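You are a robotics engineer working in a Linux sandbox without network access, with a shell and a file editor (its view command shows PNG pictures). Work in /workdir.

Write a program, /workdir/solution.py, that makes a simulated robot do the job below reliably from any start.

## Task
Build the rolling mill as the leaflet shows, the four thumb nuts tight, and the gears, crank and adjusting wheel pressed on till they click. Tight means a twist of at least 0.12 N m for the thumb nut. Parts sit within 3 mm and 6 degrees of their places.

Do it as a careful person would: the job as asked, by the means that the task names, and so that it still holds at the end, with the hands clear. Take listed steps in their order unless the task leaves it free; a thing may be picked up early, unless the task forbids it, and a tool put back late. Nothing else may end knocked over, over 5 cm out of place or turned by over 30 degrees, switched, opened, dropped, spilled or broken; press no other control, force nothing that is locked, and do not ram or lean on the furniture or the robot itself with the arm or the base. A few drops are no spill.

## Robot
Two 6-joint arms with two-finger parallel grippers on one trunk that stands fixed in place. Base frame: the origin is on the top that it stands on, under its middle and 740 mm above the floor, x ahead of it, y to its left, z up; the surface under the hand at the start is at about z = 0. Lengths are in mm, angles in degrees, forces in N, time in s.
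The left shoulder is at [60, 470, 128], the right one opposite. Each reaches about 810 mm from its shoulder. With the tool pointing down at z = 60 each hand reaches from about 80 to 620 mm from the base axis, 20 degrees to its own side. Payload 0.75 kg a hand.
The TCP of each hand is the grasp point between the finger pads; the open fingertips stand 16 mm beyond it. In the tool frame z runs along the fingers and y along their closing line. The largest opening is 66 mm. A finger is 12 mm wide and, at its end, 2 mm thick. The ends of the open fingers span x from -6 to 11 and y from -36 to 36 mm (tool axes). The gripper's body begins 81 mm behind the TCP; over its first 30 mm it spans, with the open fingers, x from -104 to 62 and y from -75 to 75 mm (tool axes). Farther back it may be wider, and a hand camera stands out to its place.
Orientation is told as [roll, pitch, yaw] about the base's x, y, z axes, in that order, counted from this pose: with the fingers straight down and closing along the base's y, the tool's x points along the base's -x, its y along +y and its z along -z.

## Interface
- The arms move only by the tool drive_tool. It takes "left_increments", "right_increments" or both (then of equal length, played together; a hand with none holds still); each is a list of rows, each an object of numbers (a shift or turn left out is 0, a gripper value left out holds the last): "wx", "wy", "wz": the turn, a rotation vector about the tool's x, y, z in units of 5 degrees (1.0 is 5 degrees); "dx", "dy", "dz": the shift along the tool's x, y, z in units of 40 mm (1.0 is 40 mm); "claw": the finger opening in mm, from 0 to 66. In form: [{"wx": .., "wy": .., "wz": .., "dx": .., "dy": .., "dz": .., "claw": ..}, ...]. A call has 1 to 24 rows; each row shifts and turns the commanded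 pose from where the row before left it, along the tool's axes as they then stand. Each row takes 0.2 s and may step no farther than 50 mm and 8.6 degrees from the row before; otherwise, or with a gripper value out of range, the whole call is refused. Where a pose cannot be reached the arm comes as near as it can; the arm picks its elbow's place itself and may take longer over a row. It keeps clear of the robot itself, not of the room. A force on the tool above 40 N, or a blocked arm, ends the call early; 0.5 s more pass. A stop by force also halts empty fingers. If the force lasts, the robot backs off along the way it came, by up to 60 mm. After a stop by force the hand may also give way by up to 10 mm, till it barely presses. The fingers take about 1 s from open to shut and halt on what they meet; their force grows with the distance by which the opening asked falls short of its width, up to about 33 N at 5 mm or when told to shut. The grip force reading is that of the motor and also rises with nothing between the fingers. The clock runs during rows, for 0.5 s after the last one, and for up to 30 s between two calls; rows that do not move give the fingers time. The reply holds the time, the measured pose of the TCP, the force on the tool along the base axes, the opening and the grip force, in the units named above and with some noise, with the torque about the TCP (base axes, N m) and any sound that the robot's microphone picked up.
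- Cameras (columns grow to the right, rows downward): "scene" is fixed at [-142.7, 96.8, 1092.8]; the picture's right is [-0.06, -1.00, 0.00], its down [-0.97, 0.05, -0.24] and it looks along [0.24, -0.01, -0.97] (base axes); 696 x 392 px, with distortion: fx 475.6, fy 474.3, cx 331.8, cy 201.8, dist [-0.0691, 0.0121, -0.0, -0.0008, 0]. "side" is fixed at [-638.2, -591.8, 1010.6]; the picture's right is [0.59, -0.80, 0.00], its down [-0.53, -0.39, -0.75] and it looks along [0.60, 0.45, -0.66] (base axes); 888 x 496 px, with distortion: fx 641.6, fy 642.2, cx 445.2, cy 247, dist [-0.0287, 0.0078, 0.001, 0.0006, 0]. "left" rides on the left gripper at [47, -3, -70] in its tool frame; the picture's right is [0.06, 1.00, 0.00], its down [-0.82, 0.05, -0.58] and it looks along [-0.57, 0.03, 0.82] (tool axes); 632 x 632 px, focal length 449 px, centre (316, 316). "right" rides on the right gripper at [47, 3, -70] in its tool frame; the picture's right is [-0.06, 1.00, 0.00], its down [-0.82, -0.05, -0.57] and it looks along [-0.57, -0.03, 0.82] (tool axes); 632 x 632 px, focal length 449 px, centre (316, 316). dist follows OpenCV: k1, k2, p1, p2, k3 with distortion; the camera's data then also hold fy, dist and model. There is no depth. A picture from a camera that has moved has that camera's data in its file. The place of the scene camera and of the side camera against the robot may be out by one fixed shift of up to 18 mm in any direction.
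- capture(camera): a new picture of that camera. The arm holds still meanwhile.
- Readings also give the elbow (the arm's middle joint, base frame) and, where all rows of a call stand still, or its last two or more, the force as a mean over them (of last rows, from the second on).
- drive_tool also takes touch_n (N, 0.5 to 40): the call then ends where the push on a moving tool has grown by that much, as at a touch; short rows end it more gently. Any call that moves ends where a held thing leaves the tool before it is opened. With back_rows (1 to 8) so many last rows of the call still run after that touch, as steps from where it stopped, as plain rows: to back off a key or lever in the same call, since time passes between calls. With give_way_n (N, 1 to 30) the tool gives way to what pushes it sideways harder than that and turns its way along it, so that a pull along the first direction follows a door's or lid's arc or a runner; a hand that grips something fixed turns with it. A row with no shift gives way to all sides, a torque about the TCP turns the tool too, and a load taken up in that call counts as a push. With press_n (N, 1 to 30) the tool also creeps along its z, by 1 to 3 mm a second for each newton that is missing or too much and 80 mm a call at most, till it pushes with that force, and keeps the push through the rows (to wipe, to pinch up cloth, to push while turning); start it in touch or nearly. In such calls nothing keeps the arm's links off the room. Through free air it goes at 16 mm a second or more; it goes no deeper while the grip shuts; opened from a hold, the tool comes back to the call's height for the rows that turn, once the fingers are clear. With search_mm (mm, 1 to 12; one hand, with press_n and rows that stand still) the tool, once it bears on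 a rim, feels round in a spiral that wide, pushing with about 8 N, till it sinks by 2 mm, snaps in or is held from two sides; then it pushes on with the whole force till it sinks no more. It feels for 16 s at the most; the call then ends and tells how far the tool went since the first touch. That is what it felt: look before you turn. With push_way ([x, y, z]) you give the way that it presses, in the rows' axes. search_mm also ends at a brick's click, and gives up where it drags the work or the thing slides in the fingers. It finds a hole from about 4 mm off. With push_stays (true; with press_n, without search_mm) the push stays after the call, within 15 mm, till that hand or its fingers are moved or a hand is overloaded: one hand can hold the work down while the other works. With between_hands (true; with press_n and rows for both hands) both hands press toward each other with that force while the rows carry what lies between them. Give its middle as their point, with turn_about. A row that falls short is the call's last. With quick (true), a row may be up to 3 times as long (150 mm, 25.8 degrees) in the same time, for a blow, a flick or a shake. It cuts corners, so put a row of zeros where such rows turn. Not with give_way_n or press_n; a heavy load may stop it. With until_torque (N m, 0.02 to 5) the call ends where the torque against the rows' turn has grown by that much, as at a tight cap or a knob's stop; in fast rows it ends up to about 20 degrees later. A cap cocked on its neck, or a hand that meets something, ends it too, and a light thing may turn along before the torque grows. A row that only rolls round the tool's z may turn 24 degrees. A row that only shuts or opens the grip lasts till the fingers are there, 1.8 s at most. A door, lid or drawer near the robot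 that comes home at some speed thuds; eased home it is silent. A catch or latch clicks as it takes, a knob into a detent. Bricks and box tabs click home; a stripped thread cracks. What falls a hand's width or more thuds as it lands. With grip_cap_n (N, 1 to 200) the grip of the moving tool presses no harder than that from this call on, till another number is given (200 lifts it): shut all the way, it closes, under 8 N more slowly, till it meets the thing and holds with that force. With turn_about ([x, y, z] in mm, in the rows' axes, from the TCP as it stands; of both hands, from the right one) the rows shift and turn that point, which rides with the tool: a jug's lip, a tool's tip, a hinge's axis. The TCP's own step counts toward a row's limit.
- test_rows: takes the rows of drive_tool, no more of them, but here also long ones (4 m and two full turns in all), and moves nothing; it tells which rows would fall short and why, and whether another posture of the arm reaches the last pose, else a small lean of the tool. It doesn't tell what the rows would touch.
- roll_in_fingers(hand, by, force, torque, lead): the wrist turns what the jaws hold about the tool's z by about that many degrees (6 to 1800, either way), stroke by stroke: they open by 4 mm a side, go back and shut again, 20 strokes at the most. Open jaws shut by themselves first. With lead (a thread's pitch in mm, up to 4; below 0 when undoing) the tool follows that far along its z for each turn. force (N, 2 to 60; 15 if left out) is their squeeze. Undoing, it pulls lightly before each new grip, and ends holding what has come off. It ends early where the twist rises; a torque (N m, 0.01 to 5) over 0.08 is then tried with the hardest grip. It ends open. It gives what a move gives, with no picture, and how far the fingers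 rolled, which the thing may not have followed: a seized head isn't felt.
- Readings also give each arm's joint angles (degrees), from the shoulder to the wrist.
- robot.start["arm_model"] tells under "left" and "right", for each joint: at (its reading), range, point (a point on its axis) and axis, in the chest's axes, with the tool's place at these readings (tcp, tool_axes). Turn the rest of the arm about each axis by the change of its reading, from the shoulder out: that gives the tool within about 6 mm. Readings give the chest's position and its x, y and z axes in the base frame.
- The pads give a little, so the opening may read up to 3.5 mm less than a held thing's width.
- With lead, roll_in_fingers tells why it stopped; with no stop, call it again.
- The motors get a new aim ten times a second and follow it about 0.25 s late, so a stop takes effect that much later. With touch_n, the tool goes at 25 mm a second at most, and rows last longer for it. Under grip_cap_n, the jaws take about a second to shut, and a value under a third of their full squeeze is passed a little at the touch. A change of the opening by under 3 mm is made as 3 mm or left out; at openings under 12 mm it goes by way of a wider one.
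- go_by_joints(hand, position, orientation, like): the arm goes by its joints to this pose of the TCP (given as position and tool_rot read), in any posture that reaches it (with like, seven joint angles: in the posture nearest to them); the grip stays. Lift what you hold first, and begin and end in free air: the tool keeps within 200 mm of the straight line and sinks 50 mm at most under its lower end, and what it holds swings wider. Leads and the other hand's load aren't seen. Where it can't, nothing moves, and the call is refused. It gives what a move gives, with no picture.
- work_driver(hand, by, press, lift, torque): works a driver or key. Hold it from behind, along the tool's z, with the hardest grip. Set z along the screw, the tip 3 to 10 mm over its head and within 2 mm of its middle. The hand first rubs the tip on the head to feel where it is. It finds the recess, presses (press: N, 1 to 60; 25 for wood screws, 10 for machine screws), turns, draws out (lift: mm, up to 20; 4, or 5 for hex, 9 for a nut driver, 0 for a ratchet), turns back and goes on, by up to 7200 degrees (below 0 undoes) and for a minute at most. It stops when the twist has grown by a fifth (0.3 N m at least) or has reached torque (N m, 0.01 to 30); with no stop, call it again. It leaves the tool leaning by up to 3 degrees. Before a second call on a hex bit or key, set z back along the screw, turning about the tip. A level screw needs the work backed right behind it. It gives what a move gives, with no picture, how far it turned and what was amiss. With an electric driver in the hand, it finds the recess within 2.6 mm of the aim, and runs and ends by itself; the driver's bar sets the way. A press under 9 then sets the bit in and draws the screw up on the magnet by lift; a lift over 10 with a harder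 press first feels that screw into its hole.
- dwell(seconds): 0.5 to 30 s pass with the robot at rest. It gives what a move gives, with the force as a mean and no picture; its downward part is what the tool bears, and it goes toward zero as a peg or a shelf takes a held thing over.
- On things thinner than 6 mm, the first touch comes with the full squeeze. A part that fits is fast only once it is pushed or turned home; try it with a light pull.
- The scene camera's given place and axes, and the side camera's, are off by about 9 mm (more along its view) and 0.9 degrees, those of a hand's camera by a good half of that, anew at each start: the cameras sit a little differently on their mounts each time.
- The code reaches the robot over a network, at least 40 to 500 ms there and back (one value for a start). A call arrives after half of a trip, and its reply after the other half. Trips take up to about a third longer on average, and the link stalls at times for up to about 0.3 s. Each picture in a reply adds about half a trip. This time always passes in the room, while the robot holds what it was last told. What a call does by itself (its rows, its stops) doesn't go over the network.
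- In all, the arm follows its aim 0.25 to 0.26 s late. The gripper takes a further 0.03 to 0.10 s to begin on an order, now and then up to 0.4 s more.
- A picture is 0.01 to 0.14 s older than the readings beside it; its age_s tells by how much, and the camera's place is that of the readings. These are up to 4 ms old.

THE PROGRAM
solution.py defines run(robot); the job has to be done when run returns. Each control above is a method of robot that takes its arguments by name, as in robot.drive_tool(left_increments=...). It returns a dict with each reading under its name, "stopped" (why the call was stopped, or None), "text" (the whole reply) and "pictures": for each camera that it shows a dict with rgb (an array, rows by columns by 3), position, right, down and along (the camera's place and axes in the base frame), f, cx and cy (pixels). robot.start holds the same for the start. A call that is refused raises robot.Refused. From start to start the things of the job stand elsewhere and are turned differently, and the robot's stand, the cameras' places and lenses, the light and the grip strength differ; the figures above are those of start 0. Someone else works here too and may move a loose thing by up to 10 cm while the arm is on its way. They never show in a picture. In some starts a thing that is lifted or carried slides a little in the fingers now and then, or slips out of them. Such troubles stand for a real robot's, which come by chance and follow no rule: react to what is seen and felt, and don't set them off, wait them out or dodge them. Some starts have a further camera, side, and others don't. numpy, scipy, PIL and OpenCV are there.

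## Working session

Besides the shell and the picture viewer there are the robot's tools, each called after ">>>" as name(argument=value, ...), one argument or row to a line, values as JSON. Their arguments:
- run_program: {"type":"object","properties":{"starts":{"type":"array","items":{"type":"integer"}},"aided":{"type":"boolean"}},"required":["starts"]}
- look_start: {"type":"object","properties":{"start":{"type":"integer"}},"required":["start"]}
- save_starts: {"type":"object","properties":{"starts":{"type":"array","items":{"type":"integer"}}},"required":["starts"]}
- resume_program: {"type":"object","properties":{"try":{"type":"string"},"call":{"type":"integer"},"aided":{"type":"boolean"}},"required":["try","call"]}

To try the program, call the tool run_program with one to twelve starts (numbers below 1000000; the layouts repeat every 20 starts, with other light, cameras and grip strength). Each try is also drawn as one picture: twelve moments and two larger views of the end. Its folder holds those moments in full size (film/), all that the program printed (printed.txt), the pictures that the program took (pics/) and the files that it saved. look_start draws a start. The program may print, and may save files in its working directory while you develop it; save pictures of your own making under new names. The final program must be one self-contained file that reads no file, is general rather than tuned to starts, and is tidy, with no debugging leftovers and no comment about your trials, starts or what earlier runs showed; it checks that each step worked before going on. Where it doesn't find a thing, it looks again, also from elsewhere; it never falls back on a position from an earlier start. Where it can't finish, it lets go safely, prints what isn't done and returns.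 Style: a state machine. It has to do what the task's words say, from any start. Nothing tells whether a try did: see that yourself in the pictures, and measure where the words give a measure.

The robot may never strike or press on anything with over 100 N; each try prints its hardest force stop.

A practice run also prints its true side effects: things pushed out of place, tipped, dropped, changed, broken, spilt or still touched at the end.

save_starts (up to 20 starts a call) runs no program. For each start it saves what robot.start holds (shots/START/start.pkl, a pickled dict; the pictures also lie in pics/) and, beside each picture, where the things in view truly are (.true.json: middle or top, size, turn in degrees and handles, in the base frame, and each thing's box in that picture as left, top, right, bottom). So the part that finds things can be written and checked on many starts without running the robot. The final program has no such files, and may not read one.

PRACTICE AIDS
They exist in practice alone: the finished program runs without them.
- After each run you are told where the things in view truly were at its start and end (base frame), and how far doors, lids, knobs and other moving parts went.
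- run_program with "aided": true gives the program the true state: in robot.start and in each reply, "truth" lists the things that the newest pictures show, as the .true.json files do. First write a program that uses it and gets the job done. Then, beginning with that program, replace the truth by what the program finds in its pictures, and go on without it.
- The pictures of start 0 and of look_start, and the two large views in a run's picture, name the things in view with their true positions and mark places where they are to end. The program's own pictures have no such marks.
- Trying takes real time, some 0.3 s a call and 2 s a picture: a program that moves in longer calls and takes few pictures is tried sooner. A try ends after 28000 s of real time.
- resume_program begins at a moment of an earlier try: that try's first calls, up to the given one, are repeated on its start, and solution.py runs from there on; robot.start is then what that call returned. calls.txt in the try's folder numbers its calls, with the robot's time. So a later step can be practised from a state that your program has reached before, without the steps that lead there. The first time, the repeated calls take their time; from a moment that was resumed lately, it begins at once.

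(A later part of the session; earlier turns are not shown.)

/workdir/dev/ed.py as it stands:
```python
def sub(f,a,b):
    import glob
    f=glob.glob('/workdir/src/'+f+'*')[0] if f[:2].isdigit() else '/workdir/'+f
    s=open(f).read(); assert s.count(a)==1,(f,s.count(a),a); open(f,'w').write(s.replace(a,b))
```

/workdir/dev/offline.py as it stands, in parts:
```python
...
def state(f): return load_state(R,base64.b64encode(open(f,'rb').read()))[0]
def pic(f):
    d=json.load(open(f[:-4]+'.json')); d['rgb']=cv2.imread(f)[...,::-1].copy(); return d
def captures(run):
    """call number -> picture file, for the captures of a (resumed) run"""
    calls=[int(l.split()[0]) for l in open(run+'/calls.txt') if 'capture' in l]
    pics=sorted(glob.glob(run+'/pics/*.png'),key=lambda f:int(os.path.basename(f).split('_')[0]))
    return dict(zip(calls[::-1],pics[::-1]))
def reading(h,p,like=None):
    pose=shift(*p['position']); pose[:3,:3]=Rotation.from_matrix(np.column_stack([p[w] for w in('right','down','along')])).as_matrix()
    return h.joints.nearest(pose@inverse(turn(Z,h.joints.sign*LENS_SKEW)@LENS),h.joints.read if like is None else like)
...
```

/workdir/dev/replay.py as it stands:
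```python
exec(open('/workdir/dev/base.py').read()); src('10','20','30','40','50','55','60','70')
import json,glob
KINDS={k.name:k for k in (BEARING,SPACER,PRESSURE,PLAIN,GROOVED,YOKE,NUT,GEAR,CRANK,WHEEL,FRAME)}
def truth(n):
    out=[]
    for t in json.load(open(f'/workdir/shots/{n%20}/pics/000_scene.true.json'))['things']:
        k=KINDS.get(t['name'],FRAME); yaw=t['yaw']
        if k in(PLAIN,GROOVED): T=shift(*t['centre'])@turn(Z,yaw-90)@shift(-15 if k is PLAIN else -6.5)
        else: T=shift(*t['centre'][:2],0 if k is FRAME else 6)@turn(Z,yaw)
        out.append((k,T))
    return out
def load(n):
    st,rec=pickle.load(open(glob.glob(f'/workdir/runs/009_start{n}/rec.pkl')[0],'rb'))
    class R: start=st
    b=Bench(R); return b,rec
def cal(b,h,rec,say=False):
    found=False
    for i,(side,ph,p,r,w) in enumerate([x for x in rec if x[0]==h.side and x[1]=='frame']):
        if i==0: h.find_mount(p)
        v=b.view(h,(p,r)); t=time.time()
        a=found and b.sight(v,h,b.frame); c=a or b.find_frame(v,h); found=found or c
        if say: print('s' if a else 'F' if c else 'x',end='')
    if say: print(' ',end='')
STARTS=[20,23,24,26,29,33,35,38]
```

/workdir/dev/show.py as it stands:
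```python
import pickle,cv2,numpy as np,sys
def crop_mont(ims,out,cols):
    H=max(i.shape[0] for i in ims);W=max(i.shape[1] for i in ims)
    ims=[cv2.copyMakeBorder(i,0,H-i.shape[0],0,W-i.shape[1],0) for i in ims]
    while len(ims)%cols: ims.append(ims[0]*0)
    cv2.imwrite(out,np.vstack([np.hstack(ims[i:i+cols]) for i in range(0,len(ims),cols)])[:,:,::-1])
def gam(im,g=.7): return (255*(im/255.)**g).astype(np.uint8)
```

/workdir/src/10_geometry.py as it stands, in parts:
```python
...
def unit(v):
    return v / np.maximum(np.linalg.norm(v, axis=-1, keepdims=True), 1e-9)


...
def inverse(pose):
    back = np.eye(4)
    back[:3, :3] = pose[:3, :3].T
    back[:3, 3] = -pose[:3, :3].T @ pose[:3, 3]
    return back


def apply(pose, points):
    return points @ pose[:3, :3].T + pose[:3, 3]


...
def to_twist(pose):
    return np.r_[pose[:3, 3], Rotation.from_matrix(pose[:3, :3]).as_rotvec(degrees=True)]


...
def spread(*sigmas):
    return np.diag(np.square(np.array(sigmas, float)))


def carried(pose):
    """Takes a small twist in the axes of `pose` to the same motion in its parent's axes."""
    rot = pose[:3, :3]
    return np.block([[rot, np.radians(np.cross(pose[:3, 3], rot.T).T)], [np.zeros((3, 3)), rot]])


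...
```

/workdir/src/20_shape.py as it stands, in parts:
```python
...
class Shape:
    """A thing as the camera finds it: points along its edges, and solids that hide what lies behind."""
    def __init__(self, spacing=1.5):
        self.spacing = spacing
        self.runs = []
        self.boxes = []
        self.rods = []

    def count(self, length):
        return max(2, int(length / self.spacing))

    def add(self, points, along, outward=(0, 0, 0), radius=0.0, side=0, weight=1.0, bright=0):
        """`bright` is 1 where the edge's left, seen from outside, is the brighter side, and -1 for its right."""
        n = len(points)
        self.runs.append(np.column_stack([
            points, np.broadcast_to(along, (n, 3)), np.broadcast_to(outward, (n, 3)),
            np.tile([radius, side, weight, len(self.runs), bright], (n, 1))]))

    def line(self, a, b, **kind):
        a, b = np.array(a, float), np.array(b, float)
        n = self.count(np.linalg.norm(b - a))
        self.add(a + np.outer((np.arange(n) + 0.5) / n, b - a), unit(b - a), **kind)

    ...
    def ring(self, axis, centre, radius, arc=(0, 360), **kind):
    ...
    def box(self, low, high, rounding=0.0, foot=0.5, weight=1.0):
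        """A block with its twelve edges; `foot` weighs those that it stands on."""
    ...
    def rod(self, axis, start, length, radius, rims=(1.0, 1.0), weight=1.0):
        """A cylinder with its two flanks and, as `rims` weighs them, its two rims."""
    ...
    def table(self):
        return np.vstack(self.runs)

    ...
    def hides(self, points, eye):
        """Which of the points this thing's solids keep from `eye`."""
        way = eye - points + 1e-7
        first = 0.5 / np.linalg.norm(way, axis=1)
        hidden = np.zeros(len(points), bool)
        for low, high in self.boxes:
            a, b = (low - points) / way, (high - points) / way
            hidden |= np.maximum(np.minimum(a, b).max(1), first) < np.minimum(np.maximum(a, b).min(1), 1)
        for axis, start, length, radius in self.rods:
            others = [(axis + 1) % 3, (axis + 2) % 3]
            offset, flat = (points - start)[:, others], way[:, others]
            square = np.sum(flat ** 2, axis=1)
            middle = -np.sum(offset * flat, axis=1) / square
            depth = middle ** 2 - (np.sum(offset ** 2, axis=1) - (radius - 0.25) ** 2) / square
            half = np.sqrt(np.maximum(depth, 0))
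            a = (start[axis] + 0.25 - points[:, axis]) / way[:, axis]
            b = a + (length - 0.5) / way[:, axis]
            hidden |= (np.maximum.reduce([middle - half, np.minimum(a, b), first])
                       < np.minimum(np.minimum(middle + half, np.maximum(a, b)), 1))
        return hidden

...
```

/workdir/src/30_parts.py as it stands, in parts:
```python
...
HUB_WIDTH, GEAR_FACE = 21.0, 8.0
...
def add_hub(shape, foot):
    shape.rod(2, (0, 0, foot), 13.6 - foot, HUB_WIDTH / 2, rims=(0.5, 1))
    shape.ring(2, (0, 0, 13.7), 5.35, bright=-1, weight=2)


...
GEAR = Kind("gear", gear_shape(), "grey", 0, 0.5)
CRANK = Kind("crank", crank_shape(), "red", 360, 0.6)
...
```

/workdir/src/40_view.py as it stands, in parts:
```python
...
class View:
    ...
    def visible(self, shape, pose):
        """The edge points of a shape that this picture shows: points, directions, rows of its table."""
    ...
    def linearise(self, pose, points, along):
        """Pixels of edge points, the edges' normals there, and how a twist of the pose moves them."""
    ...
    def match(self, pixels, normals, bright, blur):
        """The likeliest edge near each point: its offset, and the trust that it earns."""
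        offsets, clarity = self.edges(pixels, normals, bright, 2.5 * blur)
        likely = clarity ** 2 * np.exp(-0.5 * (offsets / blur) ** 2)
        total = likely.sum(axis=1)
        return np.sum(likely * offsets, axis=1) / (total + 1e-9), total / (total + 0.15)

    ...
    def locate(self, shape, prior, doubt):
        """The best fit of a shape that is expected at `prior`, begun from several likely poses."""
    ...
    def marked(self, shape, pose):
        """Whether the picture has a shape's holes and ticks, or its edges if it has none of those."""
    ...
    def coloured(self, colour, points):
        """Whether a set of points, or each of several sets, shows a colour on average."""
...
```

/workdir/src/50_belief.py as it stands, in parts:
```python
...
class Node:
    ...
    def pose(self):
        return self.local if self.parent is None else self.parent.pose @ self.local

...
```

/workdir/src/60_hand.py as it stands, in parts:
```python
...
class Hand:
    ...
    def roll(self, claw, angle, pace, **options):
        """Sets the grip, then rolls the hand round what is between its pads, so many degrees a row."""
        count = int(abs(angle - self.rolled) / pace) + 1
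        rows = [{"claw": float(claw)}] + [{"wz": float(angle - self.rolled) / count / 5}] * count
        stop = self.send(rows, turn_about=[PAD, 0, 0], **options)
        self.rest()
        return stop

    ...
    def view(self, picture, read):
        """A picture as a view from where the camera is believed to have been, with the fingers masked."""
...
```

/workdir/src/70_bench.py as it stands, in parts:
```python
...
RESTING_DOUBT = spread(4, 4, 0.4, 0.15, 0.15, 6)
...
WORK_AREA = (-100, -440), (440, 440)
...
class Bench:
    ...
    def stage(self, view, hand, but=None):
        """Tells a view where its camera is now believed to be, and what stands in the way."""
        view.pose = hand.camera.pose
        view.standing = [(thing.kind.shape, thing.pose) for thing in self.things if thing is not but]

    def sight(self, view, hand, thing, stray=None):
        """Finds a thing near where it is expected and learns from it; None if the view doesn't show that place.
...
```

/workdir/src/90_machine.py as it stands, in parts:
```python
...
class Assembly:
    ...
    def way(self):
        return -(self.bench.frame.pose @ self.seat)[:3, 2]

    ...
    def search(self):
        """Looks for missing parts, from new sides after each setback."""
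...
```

```bash
mkdir -p /tmp/g && cd /workdir && cat > /tmp/g/t1.py <<'EOF'
exec(open('/workdir/dev/offline.py').read())
def variant(mode):
    s=Shape(1.0)
    if mode=='old': return GEAR.shape
    s.rod(2,(0,0,0),GEAR_FACE,16.6,rims=(0,0),weight=0)
    if 'root' in mode: s.ring(2,(0,0,8),15.6,weight=0.6)
    if 'tip' in mode: s.ring(2,(0,0,8),17.55,weight=0.2)
    if 'teeth' in mode:
        c=np.array([(r*np.cos((k+d)*2*np.pi/33),r*np.sin((k+d)*2*np.pi/33),8) for k in range(33) for r,d in((15.6,-.235),(17.55,-.085),(17.55,.085),(15.6,.235))])
        n=np.roll(c,-1,0)
        for a,b in zip(np.array_split(c,4),np.array_split(n,4)): s.add((a+b)/2,unit(b-a),weight=0.6)
    if 'ch' in mode:
        s.rod(2,(0,0,8),5.5,10.55,rims=(0.5,0.7)); s.ring(2,(0,0,14),10.0,weight=.7)
        s.ring(2,(0,0,13.5),5.2,bright=-1,weight=1.2); s.ring(2,(0,0,14),5.7,weight=.7)
    else: add_hub(s,8)
    return s
run='/workdir/runs/027_start28'; cap=captures(run)
groups=[('s0553_align.bin',[551,554,555,565]),('s0595_align.bin',[593,596,600,606,609,617,621,625,631,634,640,643,652])]
for mode in ('old','root','root ch','teeth','teeth ch','root tip'):
    shape=variant(mode); print('---',mode)
    for f,calls in groups:
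        m=state(run+'/'+f); h=m.hand
        for c in calls:
            p=pic(cap[c]); v=h.view(p,reading(h,p))
            prior=h.tool.pose@inverse(m.grip); doubt=9*m.held_doubt+spread(0,0,0,0,0,4)
            fit=v.locate(shape,prior,doubt)
            for k in range(1): fit=v.locate(shape,fit.pose,m.held_doubt*2+spread(0,0,0,0,0,4))
            local=inverse(h.tool.pose)@fit.pose
            print(c,'%.2f %4.0f'%(fit.score,fit.seen),'centre',apply(local,4*Z),'axis',np.degrees(local[:2,2]))
EOF
python3 /tmp/g/t1.py
```

```text
--- old
551 0.57 1166 centre [-0.16 -0.04 15.63] axis [28.68 -0.18]
554 0.46 1302 centre [ 2.36 -0.02 16.18] axis [13.65 -0.08]
555 0.46 1310 centre [ 2.34 -0.08 16.27] axis [13.51  0.95]
565 0.45 1173 centre [-0.57 -0.26 16.87] axis [26.15  2.  ]
593 0.63 1215 centre [ 1.64  0.17 16.96] axis [28.06 -1.25]
596 0.53 1284 centre [ 6.98 -0.12 20.13] axis [12.19  0.06]
600 0.58 1281 centre [ 6.93 -0.18 20.24] axis [12.31  0.52]
606 0.59 1278 centre [ 6.92 -0.09 20.15] axis [12.54 -0.27]
609 0.59 1287 centre [ 6.91  0.32 20.  ] axis [13.06 -2.66]
617 0.58 1305 centre [ 5.41  0.3  21.22] axis [28.65 -1.68]
621 0.44 1296 centre [ 6.2   0.23 20.23] axis [28.1 -2.2]
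625 0.50 1235 centre [ 7.42  0.26 19.  ] axis [24.67 -1.07]
631 0.46 1202 centre [ 7.54 -0.13 19.07] axis [23.93  1.39]
634 0.49 1274 centre [ 6.34  0.43 20.16] axis [27.5  -3.12]
640 0.47 1274 centre [ 7.11  0.78 18.95] axis [26.34 -4.28]
643 0.50 1243 centre [ 6.85 -0.32 19.57] axis [26.24  2.31]
652 0.60 1272 centre [ 5.64 -0.24 21.3 ] axis [27.73  1.5 ]
--- root
551 0.60 1177 centre [ 0.98 -0.02 16.23] axis [21.31 -0.44]
554 0.50 1165 centre [ 0.66 -0.14 16.92] axis [21.38  1.92]
555 0.49 1165 centre [ 0.68 -0.16 16.9 ] axis [21.11  2.24]
565 0.49 1225 centre [ 0.96 -0.11 16.65] axis [18.43  1.06]
593 0.63 1171 centre [ 2.61  0.02 17.72] axis [21.1  -0.35]
596 0.53 1211 centre [ 5.65  0.13 20.15] axis [19.72 -2.49]
600 0.57 1186 centre [ 5.57 -0.01 20.24] axis [19.84 -1.29]
606 0.56 1186 centre [ 5.61  0.03 20.21] axis [19.75 -1.75]
609 0.57 1186 centre [ 5.6   0.02 20.16] axis [19.9 -1.6]
617 0.59 1287 centre [ 5.   -0.04 18.97] axis [34.68  0.83]
621 0.48 1291 centre [ 5.6   0.4  18.17] axis [35.11 -3.2 ]
625 0.45 1254 centre [ 9.05  0.54 19.11] axis [15.39 -2.93]
631 0.48 1295 centre [ 5.2  -0.01 18.28] axis [36.31 -0.18]
634 0.48 1260 centre [ 6.51 -0.23 19.45] axis [28.17  1.68]
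640 0.46 1272 centre [ 6.51 -0.68 18.49] axis [30.06  5.02]
643 0.48 1196 centre [ 7.98 -0.61 19.61] axis [20.35  4.24]
652 0.63 1291 centre [ 5.02 -0.06 18.61] axis [35.69  0.86]
--- root ch
551 0.57 1360 centre [ 1.21  0.03 15.76] axis [20.05 -0.47]
554 0.54 1365 centre [ 1.12 -0.09 16.06] axis [19.77  0.26]
555 0.55 1365 centre [ 1.15 -0.09 16.01] axis [19.73  0.29]
565 0.46 1391 centre [ 1.29 -0.07 16.15] axis [16.79  0.31]
593 0.60 1322 centre [ 2.67  0.01 17.66] axis [20.22  0.18]
596 0.57 1338 centre [ 5.92  0.09 19.41] axis [19.15 -0.54]
600 0.60 1337 centre [ 5.89 -0.   19.45] axis [19.18  0.13]
606 0.58 1337 centre [ 5.85 -0.04 19.39] axis [19.58  0.38]
609 0.61 1337 centre [ 5.83 -0.08 19.37] axis [19.68  0.66]
617 0.58 1435 centre [ 5.49 -0.25 18.35] axis [34.55  2.48]
621 0.53 1446 centre [ 5.25  0.02 18.31] axis [36.15  0.93]
625 0.54 1444 centre [ 5.25 -0.03 18.08] axis [36.7   1.17]
631 0.53 1446 centre [ 5.22  0.   18.32] axis [36.29  0.8 ]
634 0.53 1443 centre [ 5.26 -0.   18.12] axis [36.49  1.02]
640 0.52 1443 centre [ 5.25 -0.02 18.17] axis [36.42  1.14]
643 0.54 1446 centre [ 5.26 -0.03 18.17] axis [36.42  1.14]
652 0.60 1442 centre [ 5.43 -0.14 18.07] axis [35.7   1.93]
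--- teeth
551 0.71 1177 centre [ 1.1  -0.01 15.99] axis [21.2  -0.49]
554 0.61 1165 centre [ 0.81 -0.15 16.62] axis [21.45  1.75]
555 0.61 1165 centre [ 0.84 -0.15 16.57] axis [21.37  1.83]
565 0.60 1223 centre [ 1.05 -0.13 16.47] axis [18.4   1.24]
593 0.77 1171 centre [ 2.77  0.06 17.4 ] axis [20.88 -0.37]
596 0.61 1189 centre [ 5.65  0.07 20.01] axis [19.88 -2.26]
600 0.68 1189 centre [ 5.72  0.05 19.74] axis [19.95 -1.4 ]
606 0.66 1189 centre [ 5.72  0.08 19.85] axis [19.85 -1.87]
609 0.67 1189 centre [ 5.7   0.07 19.88] axis [19.9 -1.8]
617 0.69 1290 centre [ 5.09 -0.04 18.74] axis [34.74  0.86]
621 0.58 1295 centre [ 5.45  0.03 17.74] axis [36.25  0.3 ]
625 0.57 1295 centre [ 5.51  0.27 17.9 ] axis [35.99 -1.98]
631 0.58 1295 centre [ 5.53 -0.03 17.73] axis [35.98  0.74]
634 0.61 1295 centre [ 5.32 -0.03 18.08] axis [35.96  0.76]
640 0.59 1295 centre [ 5.47 -0.04 17.76] axis [36.04  0.97]
643 0.61 1292 centre [ 5.55 -0.06 17.77] axis [35.69  1.16]
652 0.73 1294 centre [ 5.09  0.04 18.51] axis [35.6  0.1]
--- teeth ch
551 0.67 1363 centre [ 1.29  0.02 15.64] axis [19.91 -0.35]
554 0.65 1367 centre [ 1.27 -0.02 15.81] axis [19.67 -0.14]
555 0.65 1367 centre [ 1.3  -0.04 15.79] axis [19.58  0.03]
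565 0.58 1391 centre [ 1.42 -0.06 15.84] axis [16.61  0.25]
593 0.72 1325 centre [ 2.75  0.03 17.51] axis [20.14  0.09]
596 0.66 1340 centre [ 5.88  0.05 19.31] axis [19.59 -0.24]
600 0.71 1340 centre [ 5.89  0.01 19.3 ] axis [19.54  0.06]
606 0.67 1340 centre [ 5.91  0.02 19.28] axis [19.48 -0.02]
609 0.70 1340 centre [ 5.88  0.   19.27] axis [19.64  0.12]
617 0.67 1448 centre [ 5.37 -0.02 18.06] axis [35.65  1.06]
621 0.63 1449 centre [ 5.31  0.01 18.07] axis [36.34  0.97]
625 0.63 1449 centre [ 5.33 -0.01 18.01] axis [36.39  1.1 ]
631 0.62 1449 centre [ 5.34 -0.04 18.07] axis [36.23  1.26]
634 0.62 1449 centre [ 5.32 -0.03 18.03] axis [36.37  1.23]
640 0.62 1449 centre [ 5.32 -0.03 18.05] axis [36.32  1.2 ]
643 0.64 1449 centre [ 5.33 -0.02 18.  ] axis [36.44  1.13]
652 0.69 1449 centre [ 5.35  0.01 17.93] axis [36.35  0.93]
--- root tip
551 0.57 1280 centre [ 0.98 -0.03 16.24] axis [21.27 -0.37]
554 0.47 1265 centre [ 0.7  -0.14 16.87] axis [21.29  1.9 ]
555 0.47 1265 centre [ 0.72 -0.14 16.85] axis [21.01  2.21]
565 0.46 1325 centre [ 0.95 -0.1  16.66] axis [18.51  1.03]
593 0.59 1273 centre [ 2.61  0.02 17.78] axis [21.01 -0.36]
596 0.49 1304 centre [ 5.61  0.06 20.26] axis [19.77 -2.02]
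600 0.54 1291 centre [ 5.62 -0.04 20.01] axis [19.99 -1.14]
606 0.53 1294 centre [ 5.63  0.04 20.11] axis [19.77 -1.82]
609 0.54 1291 centre [ 5.62  0.02 20.11] axis [19.88 -1.56]
617 0.55 1393 centre [ 5.   -0.06 19.11] axis [34.45  0.75]
621 0.45 1398 centre [ 5.21  0.02 18.29] axis [36.07  0.35]
625 0.45 1382 centre [ 6.53  0.57 17.95] axis [31.14 -2.82]
631 0.40 1402 centre [ 7.29 -1.72 19.24] axis [24.4 11.2]
634 0.44 1377 centre [ 7.9   1.01 19.52] axis [20.89 -5.77]
640 0.43 1372 centre [ 8.23  0.91 19.27] axis [19.67 -5.13]
643 0.43 1429 centre [ 8.62 -0.27 22.98] axis [7.61 1.71]
652 0.54 1380 centre [ 5.88 -1.11 20.52] axis [27.88  6.81]
```

```bash
cd /workdir && cat dev/base.py | head -20; cat > /tmp/g/t2.py <<'EOF'
exec(open('/workdir/dev/replay.py').read())
b,rec=load(20); print([(x[0][0],x[1]) for x in rec])
EOF
python3 /tmp/g/t2.py; nproc
```

```text
import dataclasses, functools, itertools, pickle, sys, time, os
import cv2, numpy as np
from scipy.spatial.transform import Rotation
np.set_printoptions(precision=2,suppress=True,linewidth=170)
def src(*names):
    import glob
    for n in names:
        f=glob.glob(f'/workdir/src/{n}_*.py')[0]; exec(compile(open(f).read(),f,'exec'),globals())
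exec(open('/workdir/dev/show.py').read())
def overlay(v,items,s=3,margin=14,size=None,flip=True):
    """crop around the shapes, with edge points drawn"""
    U=[];Tr=[]
    for sh,T in items:
        P,A,rows=v.visible(sh,T)
        if len(P)==0: continue
        px,n,_,_=v.linearise(T,P,A); o,t=v.match(px,n,sh.table[rows,13],.8); U.append(px);Tr.append(t)
    if not U: return np.zeros((50,50,3),np.uint8)
    U=np.vstack(U);Tr=np.concatenate(Tr)
    lo=np.maximum(U.min(0)-margin,0).astype(int);hi=np.minimum(U.max(0)+margin,v.size).astype(int)
    if size: s=size/(hi-lo).max()
[('r', 'frame'), ('r', 'frame'), ('r', 'frame'), ('r', 'tray'), ('r', 'tray'), ('r', 'tray'), ('r', 'tray'), ('l', 'frame'), ('l', 'frame'), ('l', 'frame'), ('l', 'frame'), ('l', 'tray'), ('l', 'tray'), ('l', 'tray'), ('l', 'tray')]
2
```

```bash
cd /workdir && cat > /tmp/g/t2.py <<'EOF'
exec(open('/workdir/dev/replay.py').read())
def variant(mode):
    s=Shape(1.0)
    if mode=='old': return OLD
    s.rod(2,(0,0,0),GEAR_FACE,16.6,rims=(0.3 if 'foot' in mode else 0,0),weight=0.5 if 'foot' in mode else 0)
    if 'root' in mode: s.ring(2,(0,0,8),15.6,weight=0.6)
    if 'teeth' in mode:
        c=np.array([(r*np.cos((k+d)*2*np.pi/33),r*np.sin((k+d)*2*np.pi/33),8) for k in range(33) for r,d in((15.6,-.235),(17.55,-.085),(17.55,.085),(15.6,.235))])
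        n=np.roll(c,-1,0)
        for a,b in zip(np.array_split(c,4),np.array_split(n,4)): s.add((a+b)/2,unit(b-a),weight=0.6)
    if 'ch' in mode:
        s.rod(2,(0,0,8),5.5,10.55,rims=(0.5,0.7)); s.ring(2,(0,0,14),10.0,weight=.7)
        s.ring(2,(0,0,13.5),5.2,bright=-1,weight=1.2); s.ring(2,(0,0,14),5.7,weight=.7)
    else: add_hub(s,8)
    return s
OLD=GEAR.shape
modes=('old','root ch','root ch foot','teeth ch'); shapes=[variant(m) for m in modes]
for n in STARTS:
    b,rec=load(n); h=b.hands['right']; cal(b,h,rec)
    for side,ph,p,r,w in [x for x in rec if x[0]=='right' and x[1]=='tray'][:2]:
        v=b.view(h,(p,r)); line=[]
        for t in b.things: b.sight(v,h,t)
        for mode,shape in zip(modes,shapes):
            GEAR.shape=shape; b.stage(v,h); out=[]
            for pose in v.search(GEAR,*WORK_AREA,6,[0],7):
                rates=carried(inverse(pose))@b.belief.rates(h.camera)
                fit=v.locate(shape,pose,RESTING_DOUBT+rates@b.belief.doubt@rates.T)
                d=min(np.linalg.norm((T-fit.pose)[:2,3]) for k,T in truth(n) if k is GEAR)
                if fit.seen>120: out.append((d<8,fit.score,v.marked(shape,fit.pose) and bool(v.coloured('grey',apply(fit.pose,shape.core)))))
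            good=sorted([s if ok else -s for g,s,ok in out if g],reverse=True)[:2]; bad=max([s for g,s,ok in out if not g and ok],default=0)
            line.append('%s | %.2f'%(' '.join('%.2f'%s for s in good).ljust(10),bad))
        print(n,'   '.join(line),flush=True)
EOF
time python3 /tmp/g/t2.py
```

```text
20 0.72 0.71  | 0.27   0.73 0.70  | 0.28   0.71 0.69  | 0.27   0.83 0.81  | 0.29
20 0.78 0.77  | 0.49   0.77 0.75  | 0.00   0.76 0.74  | 0.00   0.80 0.80  | 0.30
23 0.72 0.71  | 0.35   0.67 0.66  | 0.40   0.66 0.65  | 0.38   0.79 0.79  | 0.34
23 0.77 0.76  | 0.00   0.67 0.63  | 0.31   0.66 0.64  | 0.29   0.77 0.72  | 0.32
24 0.74 0.73  | 0.31   0.76 0.76  | 0.32   0.74 0.74  | 0.31   0.84 0.84  | 0.33
24 0.81 0.80  | 0.52   0.83 -0.79 | 0.18   0.81 0.78  | 0.17   0.84 -0.83 | 0.18
26 0.78 0.74  | 0.26   0.70 0.68  | 0.33   0.70 0.67  | 0.30   0.82 0.80  | 0.33
26 0.81 0.81  | 0.52   0.74 0.72  | 0.19   0.73 0.71  | 0.00   0.78 0.76  | 0.36
29            | 0.70              | 0.68              | 0.67              | 0.81
29            | 0.76              | 0.70              | 0.69              | 0.80
33 0.69 0.67  | 0.36   0.75 0.73  | 0.36   0.73 0.72  | 0.43   0.84 0.82  | 0.35
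33 0.74 0.74  | 0.47   0.80 0.76  | 0.29   0.78 0.75  | 0.00   0.84 0.81  | 0.28
35 0.71 0.68  | 0.32   0.73 0.70  | 0.32   0.71 0.69  | 0.32   0.83 0.82  | 0.23
35 0.78 0.75  | 0.25   0.75 0.74  | 0.45   0.73 0.72  | 0.30   0.84 0.84  | 0.41
38 0.68 0.68  | 0.30   0.69 0.68  | 0.31   0.68 0.67  | 0.30   0.82 0.81  | 0.21
38 0.76 0.74  | 0.26   0.69 0.67  | 0.33   0.68 0.67  | 0.30   0.81 0.79  | 0.28
real	3m4.704s
user	3m4.621s
sys	0m0.648s
```

```bash
cd /workdir && cat > /tmp/g/t3.py <<'EOF'
exec(open('/workdir/dev/offline.py').read())
def variant(mode):
    if mode=='old': return CRANK.shape
    s=Shape()
    s.rod(2,(0,0,0),13.5,10.55,rims=(0.5,0.7)); s.ring(2,(0,0,14),10.0,weight=.7)
    s.ring(2,(0,0,13.5),5.2,bright=-1,weight=1.2); s.ring(2,(0,0,14),5.7,weight=.7)
    s.box((7, -6.9, 0), (54.7, 6.9, 6.6), rounding=1.0)
    s.rod(2, (46.8, 0, 9), 40, 7.8, rims=(0, 0))
    s.ring(2, (46.8, 0, 53.7), 5.5, weight=0.5)
    return s
run='/workdir/runs/027_start28'; cap=captures(run)
groups=[('s0682_align.bin',[680,683,687,693,696,706])]
for mode in ('old','ch'):
    shape=variant(mode); print('---',mode)
    for f,calls in groups:
        m=state(run+'/'+f); h=m.hand
        for c in calls:
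            p=pic(cap[c]); v=h.view(p,reading(h,p))
            prior=h.tool.pose@inverse(m.grip); doubt=9*m.held_doubt
            fit=v.locate(shape,prior,doubt)
            for k in range(1): fit=v.locate(shape,fit.pose,m.held_doubt*2)
            local=inverse(h.tool.pose)@fit.pose
            print(c,'%.2f %4.0f'%(fit.score,fit.seen),'centre',apply(local,4*Z),'axis',np.degrees(local[:2,2]), to_twist(inverse(prior)@fit.pose))
EOF
python3 /tmp/g/t3.py
```

```text
--- old
680 0.58  689 centre [ 1.66 -0.23 15.23] axis [19.06  4.31] [-2.11  0.53  1.44  4.32  5.47  0.09]
683 0.43  720 centre [ 1.19  0.02 17.19] axis [15.2   2.34] [-1.81  0.14 -0.6   2.35  1.38  0.75]
687 0.45  722 centre [ 1.04 -0.01 17.81] axis [11.95  0.41] [-1.57  0.04 -1.25  0.4  -1.96  0.79]
693 0.43  714 centre [ 0.84  0.07 18.05] axis [9.97 2.39] [-1.57  0.1  -1.51  2.35 -3.99  1.23]
696 0.43  720 centre [ 1.46  0.12 16.86] axis [13.96  2.66] [-1.53  0.07 -0.21  2.67  0.09  1.39]
706 0.50  714 centre [ 0.91  0.07 18.17] axis [10.7   2.08] [-1.52  0.08 -1.62  2.05 -3.25  1.28]
--- ch
680 0.54  737 centre [ 1.96  0.03 14.5 ] axis [19.31  1.62] [-2.02  0.08  2.21  1.65  5.7   0.6 ]
683 0.47  766 centre [ 1.11 -0.06 16.41] axis [17.    4.19] [-2.21  0.36  0.15  4.21  3.28  0.58]
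687 0.49  757 centre [ 2.23 -0.32 15.5 ] axis [11.67  6.27] [-0.96  0.76  1.31  6.28 -2.19  0.41]
693 0.47  774 centre [ 1.56  0.18 16.14] axis [13.63  3.3 ] [-1.59  0.05  0.5   3.3  -0.25  1.44]
696 0.47  780 centre [ 1.03  0.04 17.28] axis [11.91 -0.79] [-1.7  -0.1  -0.73 -0.81 -2.    1.01]
706 0.52  770 centre [ 1.54  0.25 16.19] axis [13.57  2.38] [-1.6  -0.08  0.45  2.37 -0.32  1.59]
```

```bash
cd /workdir && cat >> /tmp/g/t3.py <<'EOF'
tiles=[]
m=state(run+'/s0682_align.bin'); h=m.hand
for c in (680,687,696,706):
    p=pic(cap[c]); v=h.view(p,reading(h,p))
    prior=h.tool.pose@inverse(m.grip); fit=v.locate(shape,prior,9*m.held_doubt); fit=v.locate(shape,fit.pose,m.held_doubt*2)
    P,A,rows=v.visible(shape,fit.pose); px,n,_,_=v.linearise(fit.pose,P,A); t=v.match(px,n,shape.table[rows,13],.8)[1]
    s=2.2; im=cv2.resize((255*(v.rgb/255.)**.6).astype(np.uint8),None,fx=s,fy=s,interpolation=cv2.INTER_CUBIC)
    for u,k in zip(px,t):
        q=(u+.5)*s-.5; cv2.circle(im,(int(q[0]*8),int(q[1]*8)),6,(0,255,0) if k>.5 else (255,0,255),-1,cv2.LINE_8,3)
    tiles.append(im[int(250*s):,int(200*s):int(440*s)][::-1,::-1])
cv2.imwrite('/tmp/g/crank.png',np.hstack(tiles)[...,::-1])
EOF
python3 /tmp/g/t3.py >/dev/null
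```

```text
(no output)
```

View /tmp/g/crank.png

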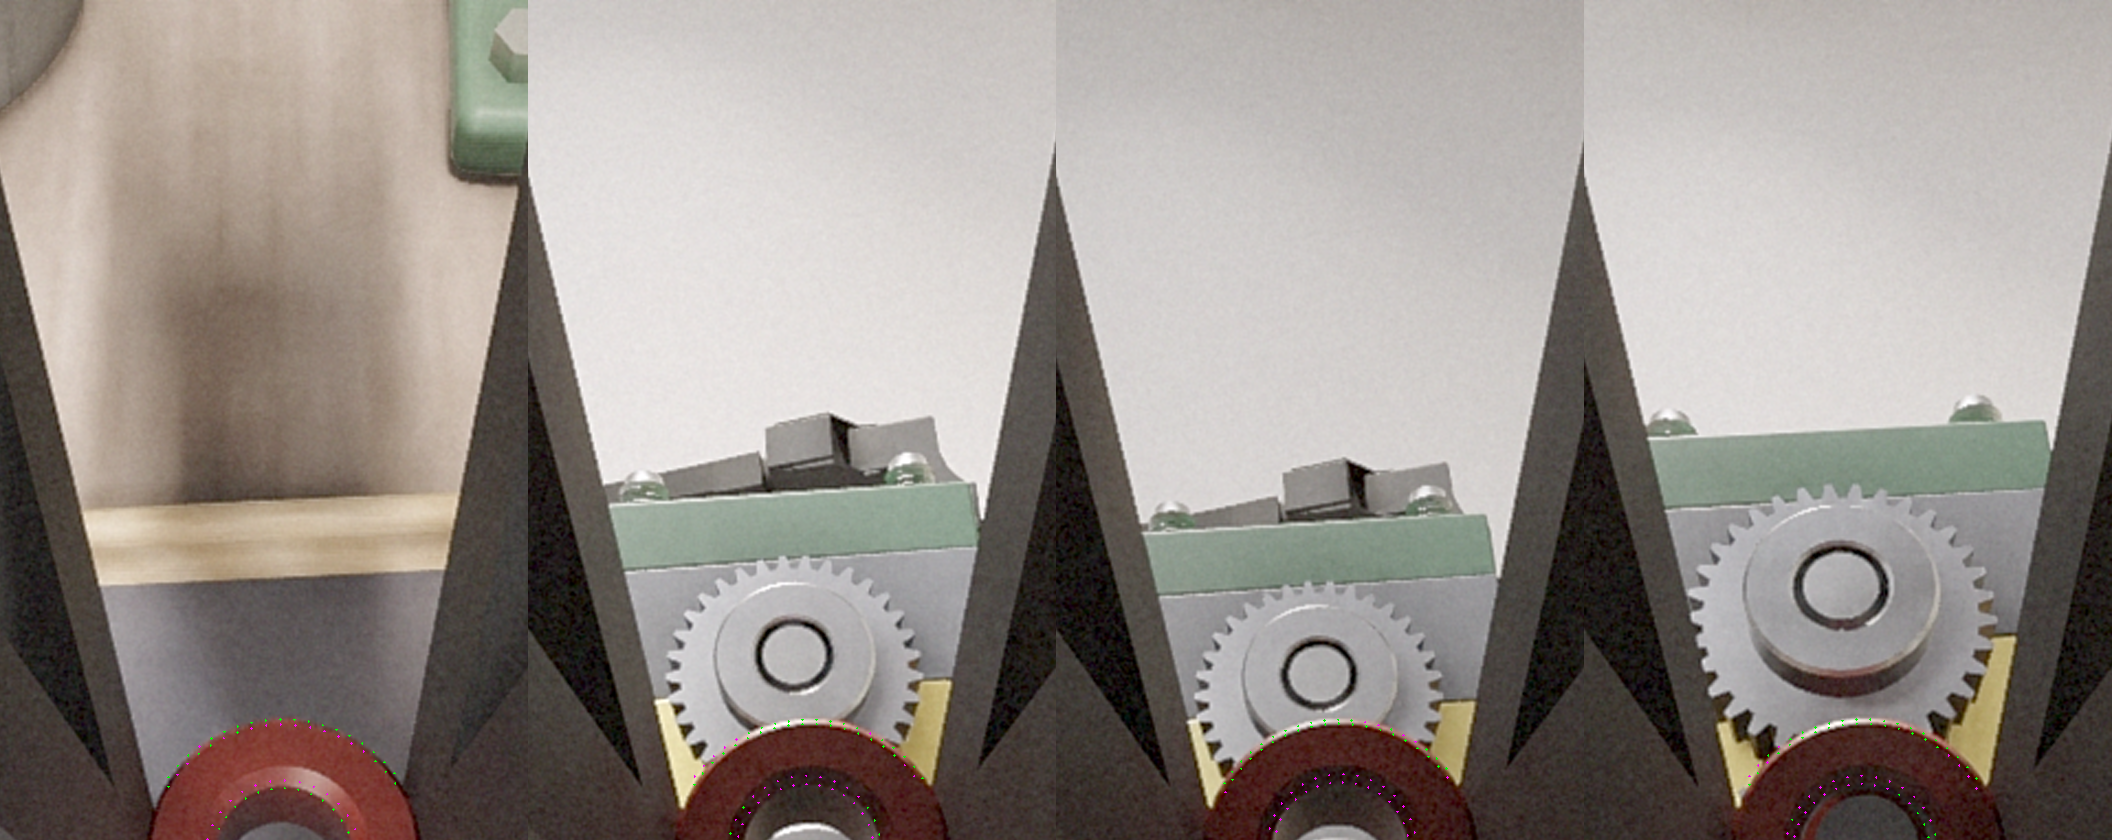

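```bash
cd /workdir && sed -i 's/tiles.append(im\[int(250\*s):,int(200\*s):int(440\*s)\]/tiles.append(im[:int(330*s),int(200*s):int(440*s)]/' /tmp/g/t3.py && python3 /tmp/g/t3.py >/dev/null
```

```text
(no output)
```

View /tmp/g/crank.png

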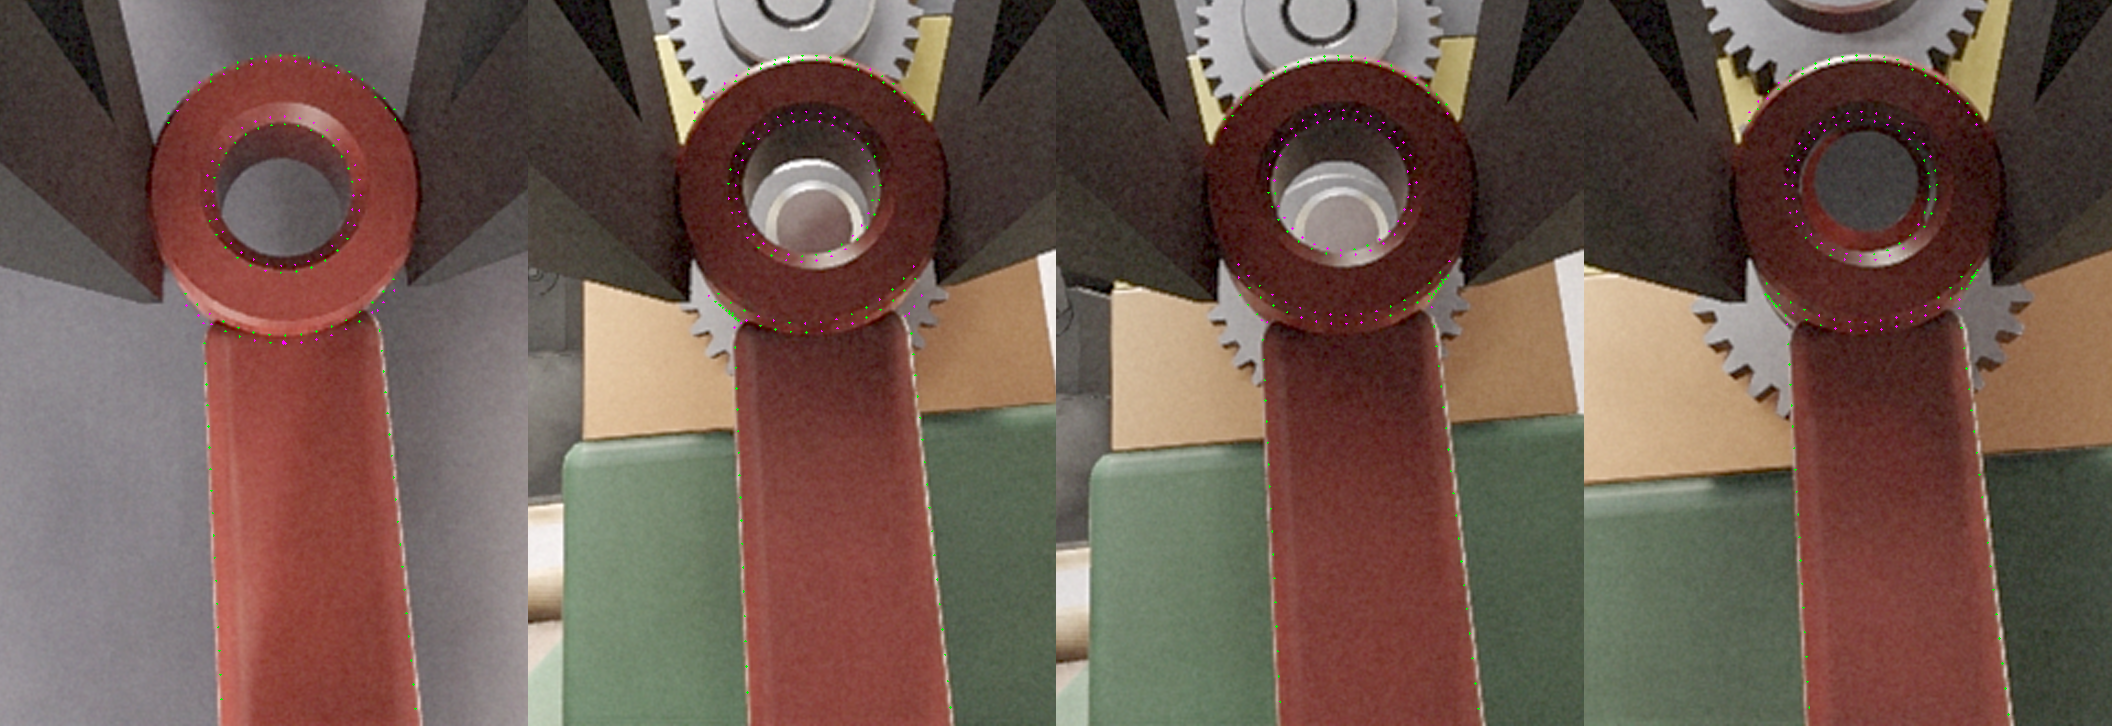

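```bash
cd /workdir && cat > /tmp/g/e1.py <<'EOF'
exec(open('/workdir/dev/ed.py').read())
sub('20','''        self.rods = []

    def count''','''        self.rods = []
        self.bore = 0.0

    def count''')
sub('20','''        """Which of the points this thing's solids keep from `eye`."""''','''        """Which of the points this thing's solids keep from `eye`; a bore along its z may be seen through."""''')
sub('20','''            hidden |= (np.maximum.reduce([middle - half, np.minimum(a, b), first])
                       < np.minimum(np.minimum(middle + half, np.maximum(a, b)), 1))
''','''            enter = np.maximum.reduce([middle - half, np.minimum(a, b), first])
            leave = np.minimum(np.minimum(middle + half, np.maximum(a, b)), 1)
            ends = points[:, :2] + np.stack([enter, leave])[..., None] * way[:, :2]
            hidden |= (enter < leave) & (np.linalg.norm(ends, axis=2).max(axis=0) >= self.bore)
''')
EOF
python3 /tmp/g/e1.py && cat > /tmp/g/t4.py <<'EOF'
exec(open('/workdir/dev/offline.py').read())
def hub(s,foot,ch,far):
    s.rod(2,(0,0,foot),13.5-foot,10.55,rims=(0.5,0.7)); s.ring(2,(0,0,14),10.0,weight=.7)
    s.ring(2,(0,0,14-ch),5.2,weight=1.2); s.ring(2,(0,0,14),5.2+ch,weight=.7)
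    if far is not None: s.bore=5.3; s.ring(2,(0,0,far),5.2,weight=1.2)
def crank(ch,far):
    s=Shape(1.2); hub(s,0,ch,far)
    s.box((7, -6.9, 0), (54.7, 6.9, 6.6), rounding=1.0)
    s.rod(2, (46.8, 0, 9), 40, 7.8, rims=(0, 0))
    s.ring(2, (46.8, 0, 53.7), 5.5, weight=0.5)
    return s
def gear(ch,far):
    s=Shape(1.0); hub(s,8,ch,far); s.rod(2,(0,0,0),GEAR_FACE,16.6,rims=(0,0),weight=0); s.ring(2,(0,0,8),15.6,weight=0.6)
    return s
run='/workdir/runs/027_start28'; cap=captures(run)
def test(shape,f,calls,say=False):
    m=state(run+'/'+f); h=m.hand; out=[]
    for c in calls:
        p=pic(cap[c]); v=h.view(p,reading(h,p))
        prior=h.tool.pose@inverse(m.grip); doubt=9*m.held_doubt
        fit=v.locate(shape,prior,doubt); fit=v.locate(shape,fit.pose,m.held_doubt*2)
        local=inverse(h.tool.pose)@fit.pose; out.append(np.r_[fit.score,apply(local,0*Z),np.degrees(local[:2,2])])
    out=np.array(out)
    if say: print(out)
    return out.mean(0),out.std(0)[1:]
if __name__=='__main__':
  for ch in (0.5,1.0,1.2,1.5):
    for far in (None,0,0.5,1.2):
        print('crank',ch,far,*test(crank(ch,far),'s0682_align.bin',[680,683,687,693,696]))
  for far in (None,0,0.5,1.2):
    print('gear',far,*test(gear(.5,far),'s0595_align.bin',[596,600,606,609]),*test(gear(.5,far),'s0595_align.bin',[621,625,631,634,640,643]))
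EOF
python3 /tmp/g/t4.py
```

```text
crank 0.5 None [ 0.62  0.18  0.02 21.06 12.99  0.24] [0.19 0.07 0.32 1.04 0.39]
crank 0.5 0 [ 0.63  0.11  0.01 20.42 14.94  0.36] [0.18 0.05 0.58 1.44 0.22]
crank 0.5 0.5 [ 0.63  0.02  0.   20.86 14.    0.38] [0.19 0.05 0.36 0.92 0.28]
crank 0.5 1.2 [ 0.64  0.14 -0.01 20.93 13.35  0.41] [0.17 0.03 0.34 0.92 0.23]
crank 1.0 None [ 0.67  0.33  0.05 20.17 14.16  0.21] [0.26 0.12 0.42 1.06 0.56]
crank 1.0 0 [ 0.68  0.33  0.02 19.98 14.63  0.37] [0.14 0.04 0.44 1.03 0.19]
crank 1.0 0.5 [ 0.68  0.36  0.01 20.11 14.17  0.38] [0.2  0.03 0.43 0.99 0.12]
crank 1.0 1.2 [ 0.68  0.4   0.02 20.29 13.59  0.35] [0.16 0.03 0.32 0.95 0.13]
crank 1.2 None [ 0.7   0.3   0.02 20.56 13.32  0.28] [0.2  0.06 0.27 0.96 0.31]
crank 1.2 0 [ 0.71  0.06  0.01 20.53 14.29  0.28] [0.16 0.06 0.26 0.85 0.26]
crank 1.2 0.5 [ 0.71  0.17 -0.   20.52 13.86  0.36] [0.15 0.03 0.25 0.9  0.16]
crank 1.2 1.2 [ 0.72  0.29  0.01 20.57 13.34  0.31] [0.15 0.03 0.27 0.88 0.16]
crank 1.5 None [ 0.65  0.13 -0.01 21.35 12.5   0.31] [0.16 0.07 0.35 0.9  0.41]
crank 1.5 0 [ 0.66 -0.12 -0.   20.92 14.14  0.31] [0.12 0.05 0.24 0.82 0.24]
crank 1.5 0.5 [ 0.67 -0.02 -0.01 20.93 13.71  0.32] [0.13 0.04 0.25 0.85 0.23]
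crank 1.5 1.2 [ 0.67  0.13 -0.   20.95 13.09  0.31] [0.13 0.03 0.26 0.88 0.21]
gear None [ 0.6   4.52 -0.02 23.16 19.4   0.14] [0.05 0.1  0.04 0.25 0.46] [ 0.59  2.72 -0.13 21.12 36.73  1.3 ] [0.01 0.04 0.05 0.03 0.18]
gear 0 [ 0.62  4.56 -0.02 23.09 19.35  0.16] [0.01 0.02 0.03 0.04 0.1 ] [ 0.53  3.78 -0.53 22.47 31.19  2.91] [0.89 0.74 1.1  4.61 3.16]
gear 0.5 [ 0.63  4.57  0.02 23.11 19.29 -0.01] [0.01 0.02 0.02 0.02 0.09] [ 0.55  3.62 -0.25 22.52 31.74  1.68] [0.83 0.14 1.21 4.5  0.61]
gear 1.2 [ 0.63  4.58  0.04 23.14 19.21 -0.12] [0.01 0.02 0.02 0.01 0.09] [ 0.56  3.32 -0.07 22.02 33.48  0.92] [0.75 0.19 1.17 4.11 0.86]
```

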